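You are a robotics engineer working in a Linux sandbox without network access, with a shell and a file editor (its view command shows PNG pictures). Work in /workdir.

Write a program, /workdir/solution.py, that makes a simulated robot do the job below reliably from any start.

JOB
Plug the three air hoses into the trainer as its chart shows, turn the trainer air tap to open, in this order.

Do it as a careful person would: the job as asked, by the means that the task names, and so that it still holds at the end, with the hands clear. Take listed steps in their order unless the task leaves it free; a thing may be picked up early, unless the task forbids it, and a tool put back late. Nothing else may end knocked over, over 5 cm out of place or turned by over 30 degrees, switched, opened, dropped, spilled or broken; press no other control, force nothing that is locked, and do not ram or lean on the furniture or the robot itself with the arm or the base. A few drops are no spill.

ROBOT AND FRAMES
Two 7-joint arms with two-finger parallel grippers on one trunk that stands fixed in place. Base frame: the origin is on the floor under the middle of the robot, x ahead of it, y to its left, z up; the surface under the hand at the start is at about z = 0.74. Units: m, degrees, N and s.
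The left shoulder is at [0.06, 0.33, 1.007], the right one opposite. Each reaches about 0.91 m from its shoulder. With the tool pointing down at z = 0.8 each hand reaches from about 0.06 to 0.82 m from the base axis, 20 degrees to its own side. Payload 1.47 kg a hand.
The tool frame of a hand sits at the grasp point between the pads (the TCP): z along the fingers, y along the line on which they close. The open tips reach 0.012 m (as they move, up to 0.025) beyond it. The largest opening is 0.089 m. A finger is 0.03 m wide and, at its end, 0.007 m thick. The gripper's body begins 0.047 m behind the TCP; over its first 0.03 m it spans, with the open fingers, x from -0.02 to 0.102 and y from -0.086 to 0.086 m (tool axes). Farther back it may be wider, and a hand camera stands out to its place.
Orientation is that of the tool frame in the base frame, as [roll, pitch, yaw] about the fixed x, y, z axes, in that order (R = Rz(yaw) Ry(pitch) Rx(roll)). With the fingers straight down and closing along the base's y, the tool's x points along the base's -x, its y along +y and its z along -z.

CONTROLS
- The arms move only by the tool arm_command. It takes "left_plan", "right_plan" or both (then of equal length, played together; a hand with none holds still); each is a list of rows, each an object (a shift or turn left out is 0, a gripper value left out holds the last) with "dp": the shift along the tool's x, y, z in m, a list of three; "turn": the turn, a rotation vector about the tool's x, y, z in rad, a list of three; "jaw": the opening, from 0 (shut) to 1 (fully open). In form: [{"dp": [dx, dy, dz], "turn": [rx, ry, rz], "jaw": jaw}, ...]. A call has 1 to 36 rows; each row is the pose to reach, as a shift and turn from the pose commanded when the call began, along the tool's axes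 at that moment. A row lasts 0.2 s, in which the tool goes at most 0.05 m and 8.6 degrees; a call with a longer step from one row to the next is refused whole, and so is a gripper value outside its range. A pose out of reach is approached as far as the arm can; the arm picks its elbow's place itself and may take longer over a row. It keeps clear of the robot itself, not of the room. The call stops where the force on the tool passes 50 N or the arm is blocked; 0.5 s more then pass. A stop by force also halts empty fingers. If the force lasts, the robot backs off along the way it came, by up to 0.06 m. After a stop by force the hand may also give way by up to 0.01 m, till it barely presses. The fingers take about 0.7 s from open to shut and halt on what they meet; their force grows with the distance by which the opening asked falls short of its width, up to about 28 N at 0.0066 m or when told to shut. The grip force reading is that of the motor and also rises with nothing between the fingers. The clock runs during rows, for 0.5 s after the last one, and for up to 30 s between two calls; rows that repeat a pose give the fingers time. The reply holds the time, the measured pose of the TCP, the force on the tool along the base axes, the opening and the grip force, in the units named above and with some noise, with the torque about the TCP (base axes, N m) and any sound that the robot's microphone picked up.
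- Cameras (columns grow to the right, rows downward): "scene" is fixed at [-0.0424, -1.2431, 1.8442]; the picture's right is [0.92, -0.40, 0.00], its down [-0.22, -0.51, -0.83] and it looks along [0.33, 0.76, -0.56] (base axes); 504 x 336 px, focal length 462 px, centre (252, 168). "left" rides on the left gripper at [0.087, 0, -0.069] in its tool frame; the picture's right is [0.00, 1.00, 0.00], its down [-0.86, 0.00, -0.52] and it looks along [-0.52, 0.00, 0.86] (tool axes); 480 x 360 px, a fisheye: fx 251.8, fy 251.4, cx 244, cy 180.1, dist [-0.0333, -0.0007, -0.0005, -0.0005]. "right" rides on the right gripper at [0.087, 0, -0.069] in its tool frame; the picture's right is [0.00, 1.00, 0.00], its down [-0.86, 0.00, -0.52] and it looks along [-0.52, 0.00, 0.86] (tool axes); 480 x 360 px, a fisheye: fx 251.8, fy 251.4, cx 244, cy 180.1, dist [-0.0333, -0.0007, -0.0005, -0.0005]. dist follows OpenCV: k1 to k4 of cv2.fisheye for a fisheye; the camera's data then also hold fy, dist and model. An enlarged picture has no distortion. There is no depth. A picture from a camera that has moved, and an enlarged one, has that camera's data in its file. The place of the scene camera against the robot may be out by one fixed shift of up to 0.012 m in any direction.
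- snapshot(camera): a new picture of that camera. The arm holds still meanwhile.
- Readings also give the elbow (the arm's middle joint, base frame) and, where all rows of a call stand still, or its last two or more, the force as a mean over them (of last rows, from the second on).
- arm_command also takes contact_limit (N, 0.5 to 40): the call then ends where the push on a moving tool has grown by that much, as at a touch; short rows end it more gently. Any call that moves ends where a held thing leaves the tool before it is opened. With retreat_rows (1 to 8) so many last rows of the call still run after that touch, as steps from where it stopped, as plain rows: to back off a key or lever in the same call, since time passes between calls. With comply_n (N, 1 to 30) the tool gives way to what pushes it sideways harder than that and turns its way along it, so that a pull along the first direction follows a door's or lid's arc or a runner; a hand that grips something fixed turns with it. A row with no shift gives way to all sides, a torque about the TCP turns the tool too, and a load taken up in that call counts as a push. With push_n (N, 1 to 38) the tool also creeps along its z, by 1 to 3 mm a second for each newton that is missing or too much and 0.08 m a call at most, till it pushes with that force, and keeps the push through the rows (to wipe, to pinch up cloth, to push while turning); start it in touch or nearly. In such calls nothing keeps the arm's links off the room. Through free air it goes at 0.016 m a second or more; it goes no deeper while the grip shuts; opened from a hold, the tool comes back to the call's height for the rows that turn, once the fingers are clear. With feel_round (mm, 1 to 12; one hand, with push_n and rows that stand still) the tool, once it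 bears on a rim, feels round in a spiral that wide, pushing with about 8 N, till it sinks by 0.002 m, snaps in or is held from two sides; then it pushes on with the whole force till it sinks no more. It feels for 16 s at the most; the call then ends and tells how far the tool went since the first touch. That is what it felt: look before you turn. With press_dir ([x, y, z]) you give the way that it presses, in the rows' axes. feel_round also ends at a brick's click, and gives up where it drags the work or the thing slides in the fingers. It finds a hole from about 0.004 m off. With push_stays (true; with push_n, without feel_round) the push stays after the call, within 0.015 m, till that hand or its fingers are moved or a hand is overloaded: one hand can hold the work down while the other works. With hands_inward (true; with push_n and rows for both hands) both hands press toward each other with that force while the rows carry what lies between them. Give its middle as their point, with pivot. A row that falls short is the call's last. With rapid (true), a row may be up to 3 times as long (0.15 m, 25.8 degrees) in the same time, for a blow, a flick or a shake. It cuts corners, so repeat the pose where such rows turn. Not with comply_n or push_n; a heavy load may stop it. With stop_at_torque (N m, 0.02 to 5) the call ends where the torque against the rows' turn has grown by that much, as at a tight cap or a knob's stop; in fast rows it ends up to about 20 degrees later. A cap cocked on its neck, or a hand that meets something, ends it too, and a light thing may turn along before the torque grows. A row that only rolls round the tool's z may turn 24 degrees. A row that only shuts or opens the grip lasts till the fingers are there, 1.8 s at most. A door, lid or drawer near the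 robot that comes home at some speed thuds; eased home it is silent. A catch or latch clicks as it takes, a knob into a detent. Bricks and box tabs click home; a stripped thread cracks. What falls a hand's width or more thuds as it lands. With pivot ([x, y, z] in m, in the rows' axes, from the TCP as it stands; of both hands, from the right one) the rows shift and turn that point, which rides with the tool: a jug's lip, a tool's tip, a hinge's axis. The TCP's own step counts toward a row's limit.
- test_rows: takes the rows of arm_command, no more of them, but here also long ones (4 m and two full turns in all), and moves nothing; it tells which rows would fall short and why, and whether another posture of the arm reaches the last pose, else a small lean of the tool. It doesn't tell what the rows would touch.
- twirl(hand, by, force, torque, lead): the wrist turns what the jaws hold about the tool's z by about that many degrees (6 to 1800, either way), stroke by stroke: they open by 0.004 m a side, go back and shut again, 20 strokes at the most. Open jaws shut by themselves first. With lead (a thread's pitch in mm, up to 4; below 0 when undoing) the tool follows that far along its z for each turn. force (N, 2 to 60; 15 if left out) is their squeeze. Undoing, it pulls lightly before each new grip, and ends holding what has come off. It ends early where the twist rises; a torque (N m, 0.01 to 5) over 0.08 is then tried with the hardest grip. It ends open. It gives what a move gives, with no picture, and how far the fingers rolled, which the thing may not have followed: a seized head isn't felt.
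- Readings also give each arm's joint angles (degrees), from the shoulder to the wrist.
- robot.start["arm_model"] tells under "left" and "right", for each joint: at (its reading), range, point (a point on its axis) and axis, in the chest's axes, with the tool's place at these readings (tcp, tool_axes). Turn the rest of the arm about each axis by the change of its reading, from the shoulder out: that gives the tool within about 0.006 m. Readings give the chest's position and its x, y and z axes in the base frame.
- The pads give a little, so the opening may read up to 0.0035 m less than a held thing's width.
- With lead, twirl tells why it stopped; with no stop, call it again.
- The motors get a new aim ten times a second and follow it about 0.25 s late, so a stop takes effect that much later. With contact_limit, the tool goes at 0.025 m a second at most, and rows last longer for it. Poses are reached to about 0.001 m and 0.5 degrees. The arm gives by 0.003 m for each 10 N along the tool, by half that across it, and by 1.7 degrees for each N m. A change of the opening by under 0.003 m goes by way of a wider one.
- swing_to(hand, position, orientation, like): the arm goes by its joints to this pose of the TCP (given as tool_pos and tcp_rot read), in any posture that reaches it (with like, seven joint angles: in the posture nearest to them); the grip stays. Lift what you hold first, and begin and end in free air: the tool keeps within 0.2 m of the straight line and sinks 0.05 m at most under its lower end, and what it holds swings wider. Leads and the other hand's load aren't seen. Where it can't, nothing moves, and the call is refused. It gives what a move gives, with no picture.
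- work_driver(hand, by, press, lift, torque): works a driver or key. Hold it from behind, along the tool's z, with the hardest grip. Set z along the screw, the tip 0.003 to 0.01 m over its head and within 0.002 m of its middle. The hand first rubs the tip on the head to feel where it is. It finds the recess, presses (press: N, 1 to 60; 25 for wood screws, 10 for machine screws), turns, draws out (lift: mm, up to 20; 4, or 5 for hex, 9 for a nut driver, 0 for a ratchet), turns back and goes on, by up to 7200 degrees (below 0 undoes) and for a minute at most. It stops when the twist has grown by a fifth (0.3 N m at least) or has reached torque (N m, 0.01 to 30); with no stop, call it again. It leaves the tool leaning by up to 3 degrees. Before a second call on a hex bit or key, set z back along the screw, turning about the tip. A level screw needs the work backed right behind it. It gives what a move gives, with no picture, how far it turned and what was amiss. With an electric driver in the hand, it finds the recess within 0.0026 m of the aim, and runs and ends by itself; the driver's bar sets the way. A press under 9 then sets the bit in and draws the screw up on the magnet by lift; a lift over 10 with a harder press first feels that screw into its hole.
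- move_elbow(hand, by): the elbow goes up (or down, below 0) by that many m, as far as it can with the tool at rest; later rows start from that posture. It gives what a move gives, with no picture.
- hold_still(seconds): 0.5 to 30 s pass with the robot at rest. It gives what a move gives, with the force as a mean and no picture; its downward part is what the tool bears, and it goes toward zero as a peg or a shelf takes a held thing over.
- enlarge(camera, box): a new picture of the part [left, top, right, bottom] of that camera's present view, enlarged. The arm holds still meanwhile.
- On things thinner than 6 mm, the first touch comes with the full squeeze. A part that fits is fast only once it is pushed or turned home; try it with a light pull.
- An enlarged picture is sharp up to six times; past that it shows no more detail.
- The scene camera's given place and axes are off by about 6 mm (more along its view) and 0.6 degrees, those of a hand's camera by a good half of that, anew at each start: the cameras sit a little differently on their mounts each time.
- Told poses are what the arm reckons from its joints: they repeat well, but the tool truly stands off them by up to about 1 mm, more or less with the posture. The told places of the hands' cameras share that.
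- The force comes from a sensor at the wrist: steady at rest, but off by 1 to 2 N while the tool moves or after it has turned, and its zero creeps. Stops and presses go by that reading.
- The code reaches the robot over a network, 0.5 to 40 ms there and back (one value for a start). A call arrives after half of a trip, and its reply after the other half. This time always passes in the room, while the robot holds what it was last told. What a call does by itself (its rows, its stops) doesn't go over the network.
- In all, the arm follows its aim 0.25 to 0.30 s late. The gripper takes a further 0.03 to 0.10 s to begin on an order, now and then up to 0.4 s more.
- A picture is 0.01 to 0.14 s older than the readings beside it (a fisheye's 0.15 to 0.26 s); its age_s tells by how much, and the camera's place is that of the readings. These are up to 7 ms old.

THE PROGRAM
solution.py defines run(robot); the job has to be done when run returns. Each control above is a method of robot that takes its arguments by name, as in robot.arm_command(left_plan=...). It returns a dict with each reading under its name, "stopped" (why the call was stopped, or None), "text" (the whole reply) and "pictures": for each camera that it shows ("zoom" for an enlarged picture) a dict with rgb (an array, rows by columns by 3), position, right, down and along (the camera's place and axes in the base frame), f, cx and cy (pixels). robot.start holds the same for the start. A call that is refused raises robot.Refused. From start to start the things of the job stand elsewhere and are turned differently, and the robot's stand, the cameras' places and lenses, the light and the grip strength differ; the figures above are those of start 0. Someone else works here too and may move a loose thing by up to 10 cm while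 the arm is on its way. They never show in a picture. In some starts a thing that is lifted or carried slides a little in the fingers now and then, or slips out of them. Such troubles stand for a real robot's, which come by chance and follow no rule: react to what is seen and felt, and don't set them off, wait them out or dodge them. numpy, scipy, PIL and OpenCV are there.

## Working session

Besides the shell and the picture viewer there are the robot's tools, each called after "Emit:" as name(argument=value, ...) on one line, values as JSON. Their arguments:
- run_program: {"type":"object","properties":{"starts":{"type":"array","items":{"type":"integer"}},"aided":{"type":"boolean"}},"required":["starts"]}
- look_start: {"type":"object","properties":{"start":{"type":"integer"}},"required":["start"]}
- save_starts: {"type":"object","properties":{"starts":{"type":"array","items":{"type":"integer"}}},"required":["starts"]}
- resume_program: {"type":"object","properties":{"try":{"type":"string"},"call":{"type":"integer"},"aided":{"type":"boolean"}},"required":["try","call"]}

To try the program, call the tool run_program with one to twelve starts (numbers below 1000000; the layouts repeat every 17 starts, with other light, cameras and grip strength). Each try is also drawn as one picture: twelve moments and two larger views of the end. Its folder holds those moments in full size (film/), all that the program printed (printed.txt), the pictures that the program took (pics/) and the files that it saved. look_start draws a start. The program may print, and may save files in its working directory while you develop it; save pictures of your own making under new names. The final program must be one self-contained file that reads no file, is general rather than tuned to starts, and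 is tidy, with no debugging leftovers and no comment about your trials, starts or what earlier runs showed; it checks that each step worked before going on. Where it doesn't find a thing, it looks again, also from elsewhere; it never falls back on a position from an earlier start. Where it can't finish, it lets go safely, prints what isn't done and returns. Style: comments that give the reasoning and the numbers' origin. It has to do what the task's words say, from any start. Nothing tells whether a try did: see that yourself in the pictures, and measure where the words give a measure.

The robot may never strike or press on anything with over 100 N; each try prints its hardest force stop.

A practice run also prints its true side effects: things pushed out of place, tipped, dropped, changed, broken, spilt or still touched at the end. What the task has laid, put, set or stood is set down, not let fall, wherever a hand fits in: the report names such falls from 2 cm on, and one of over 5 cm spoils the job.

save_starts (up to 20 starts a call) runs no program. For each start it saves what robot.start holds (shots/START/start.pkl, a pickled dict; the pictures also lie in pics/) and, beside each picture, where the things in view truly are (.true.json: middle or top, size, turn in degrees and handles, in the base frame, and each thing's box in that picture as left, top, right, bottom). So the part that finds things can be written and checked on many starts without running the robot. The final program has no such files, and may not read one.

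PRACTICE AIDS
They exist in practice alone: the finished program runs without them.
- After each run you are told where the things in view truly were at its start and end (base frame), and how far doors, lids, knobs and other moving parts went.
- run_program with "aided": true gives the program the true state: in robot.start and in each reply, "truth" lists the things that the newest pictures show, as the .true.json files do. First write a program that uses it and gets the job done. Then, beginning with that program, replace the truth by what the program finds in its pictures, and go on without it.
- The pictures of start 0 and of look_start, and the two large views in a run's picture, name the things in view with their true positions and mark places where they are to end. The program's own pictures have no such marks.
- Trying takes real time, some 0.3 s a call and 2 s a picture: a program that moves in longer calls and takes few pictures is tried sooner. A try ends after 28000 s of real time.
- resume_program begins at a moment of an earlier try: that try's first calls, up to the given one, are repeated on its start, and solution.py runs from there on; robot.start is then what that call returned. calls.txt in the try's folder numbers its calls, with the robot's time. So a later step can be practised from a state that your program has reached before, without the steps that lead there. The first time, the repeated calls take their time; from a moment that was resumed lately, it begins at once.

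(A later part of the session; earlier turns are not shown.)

Emit:
run_program(starts=[103,104,105,106,107,108,110,111,112,113,114,115])

```text
start 103: the program ran to its end; ended at 417 s after 283 calls; force stops 0; side effects: none; picture: runs/011_start103/film.png
truly, at the start (base frame, m): blue air hose middle [0.366, 0.055, 0.743]; blue hose plug middle [0.389, 0.293, 0.747], turned -6.0 degrees; blue hose plug middle [0.341, -0.182, 0.747], turned -6.0 degrees; red air hose middle [0.448, 0.024, 0.743]; red hose plug middle [0.438, 0.263, 0.747], turned 2.0 degrees; red hose plug middle [0.456, -0.215, 0.747], turned 2.0 degrees; yellow air hose middle [0.33, -0.152, 0.743]; yellow hose plug middle [0.342, 0.087, 0.747], turned -3.0 degrees; yellow hose plug middle [0.315, -0.39, 0.747], turned -3.0 degrees; trainer air tap middle [0.526, 0.175, 0.828], turned to -0.0 degrees (shut 0.0, open 90.0)
truly, at the end (base frame, m): blue air hose middle [0.384, 0.006, 0.763]; blue hose plug middle [0.474, 0.138, 0.782], turned -90.0 degrees; blue hose plug middle [0.474, -0.03, 0.782], turned 91.0 degrees; red air hose middle [0.409, -0.102, 0.76]; red hose plug middle [0.474, 0.025, 0.782], turned -90.0 degrees; red hose plug middle [0.474, -0.185, 0.783], turned 91.0 degrees; yellow air hose middle [0.354, -0.184, 0.76]; yellow hose plug middle [0.474, -0.085, 0.782], turned -90.0 degrees; yellow hose plug middle [0.474, -0.285, 0.783], turned 91.0 degrees; trainer air tap middle [0.526, 0.175, 0.828], turned to 89.2 degrees (shut 0.0, open 90.0); order parts tray middle [0.218, 0.71, 0.904], turned -90.0 degrees; blue valve middle [0.333, -0.708, 0.771], turned -90.0 degrees; red valve middle [0.437, -0.708, 0.771], turned -90.0 degrees
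truly, parts that move: trainer air tap turns from 0 (shut) to 90 (open) degrees: -0 at the start, -0 to 89.2 on the way, 89.2 at the end; gauge needle turns from 0 (shut) to 243 (open) degrees: -0 at the start, -0 to -0 on the way, -0 at the end

start 104: the program ran to its end; ended at 406 s after 282 calls; force stops 0; side effects: none; picture: runs/011_start104/film.png
truly, at the start (base frame, m): blue air hose middle [0.287, 0.065, 0.743]; blue hose plug middle [0.272, 0.303, 0.747], turned 3.0 degrees; blue hose plug middle [0.299, -0.174, 0.747], turned 3.0 degrees; red air hose middle [0.379, 0.048, 0.743]; red hose plug middle [0.358, 0.286, 0.747], turned 5.0 degrees; red hose plug middle [0.398, -0.19, 0.747], turned 5.0 degrees; yellow air hose middle [0.279, -0.098, 0.743]; yellow hose plug middle [0.259, 0.14, 0.747], turned 5.0 degrees; yellow hose plug middle [0.297, -0.337, 0.747], turned 5.0 degrees; trainer air tap middle [0.476, 0.225, 0.828], turned to -0.0 degrees (shut 0.0, open 90.0)
truly, at the end (base frame, m): blue air hose middle [0.303, 0.092, 0.76]; blue hose plug middle [0.424, 0.188, 0.782], turned -90.0 degrees; blue hose plug middle [0.424, 0.02, 0.782], turned 90.0 degrees; red air hose middle [0.306, -0.035, 0.758]; red hose plug middle [0.424, 0.075, 0.782], turned -90.0 degrees; red hose plug middle [0.424, -0.135, 0.782], turned 91.0 degrees; yellow air hose middle [0.323, -0.095, 0.766]; yellow hose plug middle [0.424, -0.035, 0.782], turned -90.0 degrees; yellow hose plug middle [0.424, -0.235, 0.782], turned 91.0 degrees; trainer air tap middle [0.476, 0.225, 0.828], turned to 89.9 degrees (shut 0.0, open 90.0); red valve middle [0.387, -0.658, 0.771], turned -90.0 degrees; blue valve middle [0.283, -0.658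, 0.771], turned -90.0 degrees; blanking block middle [0.387, -0.708, 0.761], turned -90.0 degrees; blue valve middle [0.283, -0.708, 0.771], turned -90.0 degrees; order parts tray middle [0.168, 0.76, 0.904], turned -90.0 degrees; valve board middle [0.335, -0.708, 0.744], turned -90.0 degrees
truly, parts that move: trainer air tap turns from 0 (shut) to 90 (open) degrees: -0 at the start, -0 to 89.9 on the way, 89.9 at the end; gauge needle turns from 0 (shut) to 243 (open) degrees: -0 at the start, -0 to -0 on the way, -0 at the end

start 105: the program ran to its end; ended at 503 s after 339 calls; force stops 0; side effects: none; picture: runs/011_start105/film.png
truly, at the start (base frame, m): blue air hose middle [0.326, 0.184, 0.744]; blue hose plug middle [0.279, 0.417, 0.747], turned 6.0 degrees; blue hose plug middle [0.355, -0.049, 0.747], turned -5.0 degrees; red air hose middle [0.382, 0.026, 0.743]; red hose plug middle [0.384, 0.265, 0.747], turned -1.0 degrees; red hose plug middle [0.378, -0.213, 0.747], turned -1.0 degrees; yellow air hose middle [0.326, -0.006, 0.743]; yellow hose plug middle [0.343, 0.23, 0.747], turned 2.0 degrees; yellow hose plug middle [0.3, -0.243, 0.747], turned -5.0 degrees; trainer air tap middle [0.476, 0.275, 0.828], turned to -0.0 degrees (shut 0.0, open 90.0)
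truly, at the end (base frame, m): blue air hose middle [0.354, 0.127, 0.762]; blue hose plug middle [0.424, 0.238, 0.782], turned -89.0 degrees; blue hose plug middle [0.424, 0.07, 0.783], turned 91.0 degrees; red air hose middle [0.384, -0.001, 0.76]; red hose plug middle [0.424, 0.125, 0.782], turned -90.0 degrees; red hose plug middle [0.424, -0.085, 0.783], turned 90.0 degrees; yellow air hose middle [0.305, -0.09, 0.759]; yellow hose plug middle [0.424, 0.015, 0.782], turned -90.0 degrees; yellow hose plug middle [0.424, -0.185, 0.782], turned 91.0 degrees; trainer air tap middle [0.476, 0.275, 0.828], turned to 89.8 degrees (shut 0.0, open 90.0); red valve middle [0.387, -0.608, 0.771], turned -90.0 degrees; blue valve middle [0.283, -0.608, 0.771], turned -90.0 degrees; blanking block middle [0.387, -0.658, 0.761], turned -90.0 degrees; blue valve middle [0.283, -0.658, 0.771], turned -90.0 degrees; valve board middle [0.335, -0.658, 0.744], turned -90.0 degrees; red valve middle [0.387, -0.708, 0.771], turned -90.0 degrees
truly, parts that move: trainer air tap turns from 0 (shut) to 90 (open) degrees: -0 at the start, -0 to 89.8 on the way, 89.8 at the end; gauge needle turns from 0 (shut) to 243 (open) degrees: -0 at the start, -0 to -0 on the way, -0 at the end
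Looking again: the red plug has slid in the fingers.

start 106: the program ran to its end; ended at 474 s after 320 calls; force stops 0; side effects: none; picture: runs/011_start106/film.png
truly, at the start (base frame, m): blue air hose middle [0.413, 0.121, 0.743]; blue hose plug middle [0.43, 0.359, 0.747], turned -4.0 degrees; blue hose plug middle [0.394, -0.118, 0.747], turned -4.0 degrees; red air hose middle [0.39, -0.08, 0.743]; red hose plug middle [0.396, 0.159, 0.747], turned -2.0 degrees; red hose plug middle [0.381, -0.319, 0.747], turned -2.0 degrees; yellow air hose middle [0.309, -0.167, 0.743]; yellow hose plug middle [0.292, 0.071, 0.747], turned 4.0 degrees; yellow hose plug middle [0.324, -0.406, 0.747], turned 4.0 degrees; trainer air tap middle [0.476, 0.175, 0.828], turned to -0.0 degrees (shut 0.0, open 90.0)
truly, at the end (base frame, m): blue air hose middle [0.326, 0.027, 0.763]; blue hose plug middle [0.424, 0.138, 0.782], turned -90.0 degrees; blue hose plug middle [0.424, -0.03, 0.782], turned 91.0 degrees; red air hose middle [0.315, -0.104, 0.76]; red hose plug middle [0.424, 0.025, 0.782], turned -90.0 degrees; red hose plug middle [0.424, -0.185, 0.782], turned 91.0 degrees; yellow air hose middle [0.304, -0.184, 0.76]; yellow hose plug middle [0.424, -0.085, 0.782], turned -90.0 degrees; yellow hose plug middle [0.424, -0.285, 0.783], turned 91.0 degrees; trainer air tap middle [0.476, 0.175, 0.828], turned to 90.0 degrees (shut 0.0, open 90.0); order parts tray middle [0.168, 0.71, 0.904], turned -90.0 degrees; red valve middle [0.387, -0.708, 0.771], turned -90.0 degrees; blue valve middle [0.283, -0.708, 0.771], turned -90.0 degrees
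truly, parts that move: trainer air tap turns from 0 (shut) to 90 (open) degrees: -0 at the start, -0 to 90 on the way, 90 at the end; gauge needle turns from 0 (shut) to 243 (open) degrees: -0 at the start, -0 to -0 on the way, -0 at the end

start 107: the program ran to its end; ended at 415 s after 267 calls; force stops 0; side effects: none; picture: runs/011_start107/film.png
truly, at the start (base frame, m): blue air hose middle [0.477, 0.208, 0.743]; blue hose plug middle [0.445, 0.444, 0.747], turned 7.0 degrees; blue hose plug middle [0.507, -0.03, 0.747], turned 7.0 degrees; red air hose middle [0.587, -0.024, 0.743]; red hose plug middle [0.58, 0.215, 0.747], turned 1.0 degrees; red hose plug middle [0.591, -0.263, 0.747], turned 1.0 degrees; yellow air hose middle [0.475, -0.049, 0.743]; yellow hose plug middle [0.487, 0.19, 0.748], turned -4.0 degrees; yellow hose plug middle [0.462, -0.288, 0.747], turned -3.0 degrees; trainer air tap middle [0.676, 0.275, 0.828], turned to -0.0 degrees (shut 0.0, open 90.0)
truly, at the end (base frame, m): blue air hose middle [0.517, 0.12, 0.759]; blue hose plug middle [0.624, 0.238, 0.782], turned -90.0 degrees; blue hose plug middle [0.624, 0.07, 0.782], turned 90.0 degrees; red air hose middle [0.579, 0.004, 0.756]; red hose plug middle [0.624, 0.125, 0.782], turned -90.0 degrees; red hose plug middle [0.624, -0.085, 0.783], turned 91.0 degrees; yellow air hose middle [0.504, -0.084, 0.761]; yellow hose plug middle [0.624, 0.015, 0.782], turned -90.0 degrees; yellow hose plug middle [0.624, -0.185, 0.783], turned 91.0 degrees; trainer air tap middle [0.676, 0.275, 0.828], turned to 89.2 degrees (shut 0.0, open 90.0); blue valve middle [0.483, -0.608, 0.771], turned -90.0 degrees; blue valve middle [0.483, -0.658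, 0.771], turned -90.0 degrees; red valve middle [0.587, -0.608, 0.771], turned -90.0 degrees; valve board middle [0.535, -0.658, 0.744], turned -90.0 degrees
truly, parts that move: trainer air tap turns from 0 (shut) to 90 (open) degrees: -0 at the start, -0 to 89.2 on the way, 89.2 at the end; gauge needle turns from 0 (shut) to 243 (open) degrees: -0 at the start, -0 to -0 on the way, -0 at the end

start 108: the program ran to its end; ended at 431 s after 289 calls; force stops 0; side effects: none; picture: runs/011_start108/film.png
truly, at the start (base frame, m): blue air hose middle [0.407, 0.091, 0.743]; blue hose plug middle [0.415, 0.33, 0.747], turned -1.0 degrees; blue hose plug middle [0.394, -0.148, 0.747], turned -3.0 degrees; red air hose middle [0.437, -0.12, 0.743]; red hose plug middle [0.448, 0.119, 0.747], turned -3.0 degrees; red hose plug middle [0.424, -0.358, 0.747], turned -3.0 degrees; yellow air hose middle [0.358, 0.014, 0.743]; yellow hose plug middle [0.397, 0.249, 0.747], turned -6.0 degrees; yellow hose plug middle [0.309, -0.22, 0.747], turned -12.0 degrees; trainer air tap middle [0.526, 0.175, 0.828], turned to -0.0 degrees (shut 0.0, open 90.0)
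truly, at the end (base frame, m): blue air hose middle [0.374, 0.013, 0.763]; blue hose plug middle [0.474, 0.138, 0.782], turned -90.0 degrees; blue hose plug middle [0.474, -0.03, 0.782], turned 91.0 degrees; red air hose middle [0.397, -0.089, 0.761]; red hose plug middle [0.474, 0.025, 0.782], turned -90.0 degrees; red hose plug middle [0.474, -0.185, 0.782], turned 91.0 degrees; yellow air hose middle [0.354, -0.184, 0.76]; yellow hose plug middle [0.474, -0.085, 0.782], turned -90.0 degrees; yellow hose plug middle [0.474, -0.285, 0.783], turned 91.0 degrees; trainer air tap middle [0.526, 0.175, 0.828], turned to 89.8 degrees (shut 0.0, open 90.0); order parts tray middle [0.218, 0.71, 0.904], turned -90.0 degrees; blue valve middle [0.333, -0.708, 0.771], turned -90.0 degrees; red valve middle [0.437, -0.708, 0.771], turned -90.0 degrees
truly, parts that move: trainer air tap turns from 0 (shut) to 90 (open) degrees: -0 at the start, -0 to 89.8 on the way, 89.8 at the end; gauge needle turns from 0 (shut) to 243 (open) degrees: -0 at the start, -0 to -0 on the way, -0 at the end

start 110: the program ran to its end; ended at 431 s after 287 calls; force stops 0; side effects: none; picture: runs/011_start110/film.png
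truly, at the start (base frame, m): blue air hose middle [0.335, 0.063, 0.743]; blue hose plug middle [0.343, 0.302, 0.747], turned -2.0 degrees; blue hose plug middle [0.325, -0.176, 0.747], turned -2.0 degrees; red air hose middle [0.396, -0.11, 0.743]; red hose plug middle [0.385, 0.129, 0.747], turned 2.0 degrees; red hose plug middle [0.405, -0.349, 0.747], turned 2.0 degrees; yellow air hose middle [0.292, -0.12, 0.743]; yellow hose plug middle [0.251, 0.116, 0.747], turned 9.0 degrees; yellow hose plug middle [0.329, -0.356, 0.747], turned 9.0 degrees; trainer air tap middle [0.476, 0.125, 0.828], turned to -0.0 degrees (shut 0.0, open 90.0)
truly, at the end (base frame, m): blue air hose middle [0.302, -0.003, 0.76]; blue hose plug middle [0.424, 0.088, 0.782], turned -90.0 degrees; blue hose plug middle [0.424, -0.08, 0.782], turned 91.0 degrees; red air hose middle [0.362, -0.15, 0.759]; red hose plug middle [0.424, -0.025, 0.783], turned -89.0 degrees; red hose plug middle [0.424, -0.235, 0.783], turned 91.0 degrees; yellow air hose middle [0.304, -0.234, 0.761]; yellow hose plug middle [0.424, -0.135, 0.782], turned -89.0 degrees; yellow hose plug middle [0.424, -0.335, 0.783], turned 91.0 degrees; trainer air tap middle [0.476, 0.125, 0.828], turned to 89.8 degrees (shut 0.0, open 90.0); order parts tray middle [0.168, 0.66, 0.904], turned -90.0 degrees
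truly, parts that move: trainer air tap turns from 0 (shut) to 90 (open) degrees: -0 at the start, -0 to 89.8 on the way, 89.8 at the end; gauge needle turns from 0 (shut) to 243 (open) degrees: -0 at the start, -0 to -0 on the way, -0 at the end

start 111: the program ran to its end; ended at 399 s after 267 calls; force stops 0; side effects: none; picture: runs/011_start111/film.png
truly, at the start (base frame, m): blue air hose middle [0.501, 0.155, 0.744]; blue hose plug middle [0.53, 0.391, 0.747], turned -8.0 degrees; blue hose plug middle [0.472, -0.08, 0.747], turned -9.0 degrees; red air hose middle [0.507, 0.063, 0.744]; red hose plug middle [0.538, 0.299, 0.747], turned -10.0 degrees; red hose plug middle [0.477, -0.172, 0.747], turned -13.0 degrees; yellow air hose middle [0.444, -0.055, 0.743]; yellow hose plug middle [0.448, 0.184, 0.747], turned -1.0 degrees; yellow hose plug middle [0.437, -0.294, 0.747], turned -1.0 degrees; trainer air tap middle [0.626, 0.275, 0.828], turned to -0.0 degrees (shut 0.0, open 90.0)
truly, at the end (base frame, m): blue air hose middle [0.524, 0.121, 0.758]; blue hose plug middle [0.574, 0.238, 0.782], turned -89.0 degrees; blue hose plug middle [0.574, 0.07, 0.782], turned 91.0 degrees; red air hose middle [0.521, -0.008, 0.76]; red hose plug middle [0.574, 0.125, 0.782], turned -90.0 degrees; red hose plug middle [0.574, -0.085, 0.783], turned 91.0 degrees; yellow air hose middle [0.454, -0.084, 0.76]; yellow hose plug middle [0.574, 0.015, 0.782], turned -89.0 degrees; yellow hose plug middle [0.574, -0.185, 0.783], turned 91.0 degrees; trainer air tap middle [0.626, 0.275, 0.828], turned to 89.9 degrees (shut 0.0, open 90.0); blue valve middle [0.433, -0.608, 0.771], turned -90.0 degrees; blue valve middle [0.433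, -0.658, 0.771], turned -90.0 degrees; red valve middle [0.537, -0.608, 0.771], turned -90.0 degrees; valve board middle [0.485, -0.658, 0.744], turned -90.0 degrees; blanking block middle [0.537, -0.658, 0.761], turned -90.0 degrees
truly, parts that move: trainer air tap turns from 0 (shut) to 90 (open) degrees: -0 at the start, -0 to 89.9 on the way, 89.9 at the end; gauge needle turns from 0 (shut) to 243 (open) degrees: -0 at the start, -0 to -0 on the way, -0 at the end

start 112: the program ran to its end; ended at 416 s after 283 calls; force stops 0; side effects: none; picture: runs/011_start112/film.png
truly, at the start (base frame, m): blue air hose middle [0.363, 0.11, 0.745]; blue hose plug middle [0.361, 0.348, 0.747], turned 1.0 degrees; blue hose plug middle [0.392, -0.126, 0.748], turned 15.0 degrees; red air hose middle [0.383, 0.036, 0.743]; red hose plug middle [0.385, 0.273, 0.747], turned 1.0 degrees; red hose plug middle [0.368, -0.203, 0.747], turned -1.0 degrees; yellow air hose middle [0.33, -0.09, 0.743]; yellow hose plug middle [0.306, 0.148, 0.747], turned 5.0 degrees; yellow hose plug middle [0.351, -0.328, 0.747], turned 5.0 degrees; trainer air tap middle [0.526, 0.225, 0.828], turned to -0.0 degrees (shut 0.0, open 90.0)
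truly, at the end (base frame, m): blue air hose middle [0.357, 0.078, 0.762]; blue hose plug middle [0.474, 0.188, 0.782], turned -89.0 degrees; blue hose plug middle [0.474, 0.02, 0.782], turned 90.0 degrees; red air hose middle [0.355, -0.028, 0.76]; red hose plug middle [0.474, 0.075, 0.782], turned -90.0 degrees; red hose plug middle [0.474, -0.135, 0.783], turned 91.0 degrees; yellow air hose middle [0.366, -0.1, 0.763]; yellow hose plug middle [0.474, -0.035, 0.782], turned -90.0 degrees; yellow hose plug middle [0.474, -0.235, 0.782], turned 89.0 degrees; trainer air tap middle [0.526, 0.225, 0.828], turned to 89.8 degrees (shut 0.0, open 90.0); blue valve middle [0.333, -0.658, 0.771], turned -90.0 degrees; red valve middle [0.437, -0.658, 0.771], turned -90.0 degrees; order parts tray middle [0.218, 0.76, 0.904], turned -90.0 degrees; blue valve middle [0.333, -0.708, 0.771], turned -90.0 degrees; blanking block middle [0.437, -0.708, 0.761], turned -90.0 degrees; valve board middle [0.385, -0.708, 0.744], turned -90.0 degrees
truly, parts that move: trainer air tap turns from 0 (shut) to 90 (open) degrees: -0 at the start, -0 to 89.8 on the way, 89.8 at the end; gauge needle turns from 0 (shut) to 243 (open) degrees: -0 at the start, -0 to -0 on the way, -0 at the end

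start 113: the program ran to its end; ended at 538 s after 349 calls; force stops 0; side effects: none; picture: runs/011_start113/film.png
truly, at the start (base frame, m): blue air hose middle [0.57, 0.129, 0.743]; blue hose plug middle [0.551, 0.365, 0.747], turned 7.0 degrees; blue hose plug middle [0.6, -0.107, 0.747], turned 6.0 degrees; red air hose middle [0.551, 0.014, 0.745]; red hose plug middle [0.555, 0.245, 0.747], turned 15.0 degrees; red hose plug middle [0.595, -0.207, 0.747], turned 32.0 degrees; yellow air hose middle [0.51, -0.019, 0.743]; yellow hose plug middle [0.487, 0.219, 0.747], turned 5.0 degrees; yellow hose plug middle [0.532, -0.257, 0.747], turned 5.0 degrees; trainer air tap middle [0.676, 0.275, 0.828], turned to -0.0 degrees (shut 0.0, open 90.0)
truly, at the end (base frame, m): blue air hose middle [0.504, 0.139, 0.759]; blue hose plug middle [0.624, 0.238, 0.782], turned -90.0 degrees; blue hose plug middle [0.624, 0.07, 0.782], turned 90.0 degrees; red air hose middle [0.508, 0.021, 0.757]; red hose plug middle [0.624, 0.125, 0.782], turned -90.0 degrees; red hose plug middle [0.624, -0.085, 0.782], turned 87.0 degrees; yellow air hose middle [0.522, -0.046, 0.763]; yellow hose plug middle [0.624, 0.015, 0.782], turned -90.0 degrees; yellow hose plug middle [0.624, -0.185, 0.782], turned 90.0 degrees; trainer air tap middle [0.676, 0.275, 0.828], turned to 89.9 degrees (shut 0.0, open 90.0); blue valve middle [0.483, -0.608, 0.771], turned -90.0 degrees; blue valve middle [0.483, -0.658, 0.771], turned -90.0 degrees; red valve middle [0.587, -0.608, 0.771], turned -90.0 degrees; valve board middle [0.535, -0.658, 0.744], turned -90.0 degrees
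truly, parts that move: trainer air tap turns from 0 (shut) to 90 (open) degrees: -0 at the start, -0 to 89.9 on the way, 89.9 at the end; gauge needle turns from 0 (shut) to 243 (open) degrees: -0 at the start, -0 to -0 on the way, -0 at the end
Looking again: the plug has slipped out of the right hand.

start 114: the program ran to its end; ended at 734 s after 564 calls; force stops 2, the hardest at 57 N; side effects: none; picture: runs/011_start114/film.png
truly, at the start (base frame, m): blue air hose middle [0.565, 0.174, 0.743]; blue hose plug middle [0.57, 0.413, 0.747], turned -1.0 degrees; blue hose plug middle [0.559, -0.065, 0.747], turned -1.0 degrees; red air hose middle [0.515, 0.055, 0.743]; red hose plug middle [0.539, 0.293, 0.747], turned -6.0 degrees; red hose plug middle [0.488, -0.182, 0.747], turned -6.0 degrees; yellow air hose middle [0.46, -0.077, 0.743]; yellow hose plug middle [0.434, 0.161, 0.747], turned 6.0 degrees; yellow hose plug middle [0.483, -0.315, 0.747], turned 6.0 degrees; trainer air tap middle [0.626, 0.225, 0.828], turned to -0.0 degrees (shut 0.0, open 90.0)
truly, at the end (base frame, m): blue air hose middle [0.456, 0.115, 0.759]; blue hose plug middle [0.574, 0.188, 0.782], turned -89.0 degrees; blue hose plug middle [0.574, 0.02, 0.783], turned 91.0 degrees; red air hose middle [0.456, -0.026, 0.759]; red hose plug middle [0.574, 0.075, 0.782], turned -90.0 degrees; red hose plug middle [0.574, -0.135, 0.782], turned 90.0 degrees; yellow air hose middle [0.39, -0.203, 0.695]; yellow hose plug middle [0.34, -0.187, 0.496], turned 68.0 degrees; yellow hose plug middle [0.572, -0.235, 0.782], turned 90.0 degrees; trainer air tap middle [0.626, 0.225, 0.828], turned to -0.0 degrees (shut 0.0, open 90.0); blue valve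 middle [0.433, -0.658, 0.771], turned -90.0 degrees; order parts tray middle [0.318, 0.76, 0.904], turned -90.0 degrees; red valve middle [0.537, -0.658, 0.771], turned -90.0 degrees; blue valve middle [0.433, -0.708, 0.771], turned -90.0 degrees
truly, parts that move: trainer air tap turns from 0 (shut) to 90 (open) degrees: -0 at the start, -0 to -0 on the way, -0 at the end; gauge needle turns from 0 (shut) to 243 (open) degrees: -0 at the start, -0 to -0 on the way, -0 at the end
Looking again: the red plug has slid in the fingers.
Looking again: a blue plug is no longer where it was.
Looking again: a loose plug isn't to be seen.
Looking again: a loose plug isn't to be seen.
Looking again: a loose plug isn't to be seen.
Looking again: a loose plug isn't to be seen.
Looking again: a loose plug isn't to be seen.
Looking again: a loose plug isn't to be seen.
Looking again: a loose plug isn't to be seen.
Looking again: a loose plug isn't to be seen.
Not done: the yellow hose isn't plugged into port 2.
Not done: the air tap isn't open.

start 115: the program ran to its end; ended at 567 s after 383 calls; force stops 0; side effects: none; picture: runs/011_start115/film.png
truly, at the start (base frame, m): blue air hose middle [0.481, 0.144, 0.743]; blue hose plug middle [0.493, 0.382, 0.747], turned -1.0 degrees; blue hose plug middle [0.428, -0.086, 0.747], turned -21.0 degrees; red air hose middle [0.533, 0.035, 0.745]; red hose plug middle [0.55, 0.273, 0.747], turned -3.0 degrees; red hose plug middle [0.47, -0.191, 0.747], turned -29.0 degrees; yellow air hose middle [0.493, -0.127, 0.743]; yellow hose plug middle [0.496, 0.11, 0.747], turned 6.0 degrees; yellow hose plug middle [0.483, -0.364, 0.747], turned -1.0 degrees; trainer air tap middle [0.626, 0.225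, 0.828], turned to -0.0 degrees (shut 0.0, open 90.0)
truly, at the end (base frame, m): blue air hose middle [0.516, 0.046, 0.761]; blue hose plug middle [0.574, 0.188, 0.782], turned -90.0 degrees; blue hose plug middle [0.574, 0.02, 0.782], turned 91.0 degrees; red air hose middle [0.503, -0.056, 0.757]; red hose plug middle [0.574, 0.075, 0.782], turned -90.0 degrees; red hose plug middle [0.574, -0.135, 0.783], turned 91.0 degrees; yellow air hose middle [0.468, -0.155, 0.761]; yellow hose plug middle [0.574, -0.035, 0.782], turned -90.0 degrees; yellow hose plug middle [0.574, -0.235, 0.782], turned 90.0 degrees; trainer air tap middle [0.626, 0.225, 0.828], turned to 89.8 degrees (shut 0.0, open 90.0); blue valve middle [0.433, -0.658, 0.771], turned -90.0 degrees; order parts tray middle [0.318, 0.76, 0.904], turned -90.0 degrees; red valve middle [0.537, -0.658, 0.771], turned -90.0 degrees; blue valve middle [0.433, -0.708, 0.771], turned -90.0 degrees
truly, parts that move: trainer air tap turns from 0 (shut) to 90 (open) degrees: -0 at the start, -0 to 89.8 on the way, 89.8 at the end; gauge needle turns from 0 (shut) to 243 (open) degrees: -0 at the start, -0 to -0 on the way, -0 at the end
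Looking again: a red plug can't be taken squarely.
```

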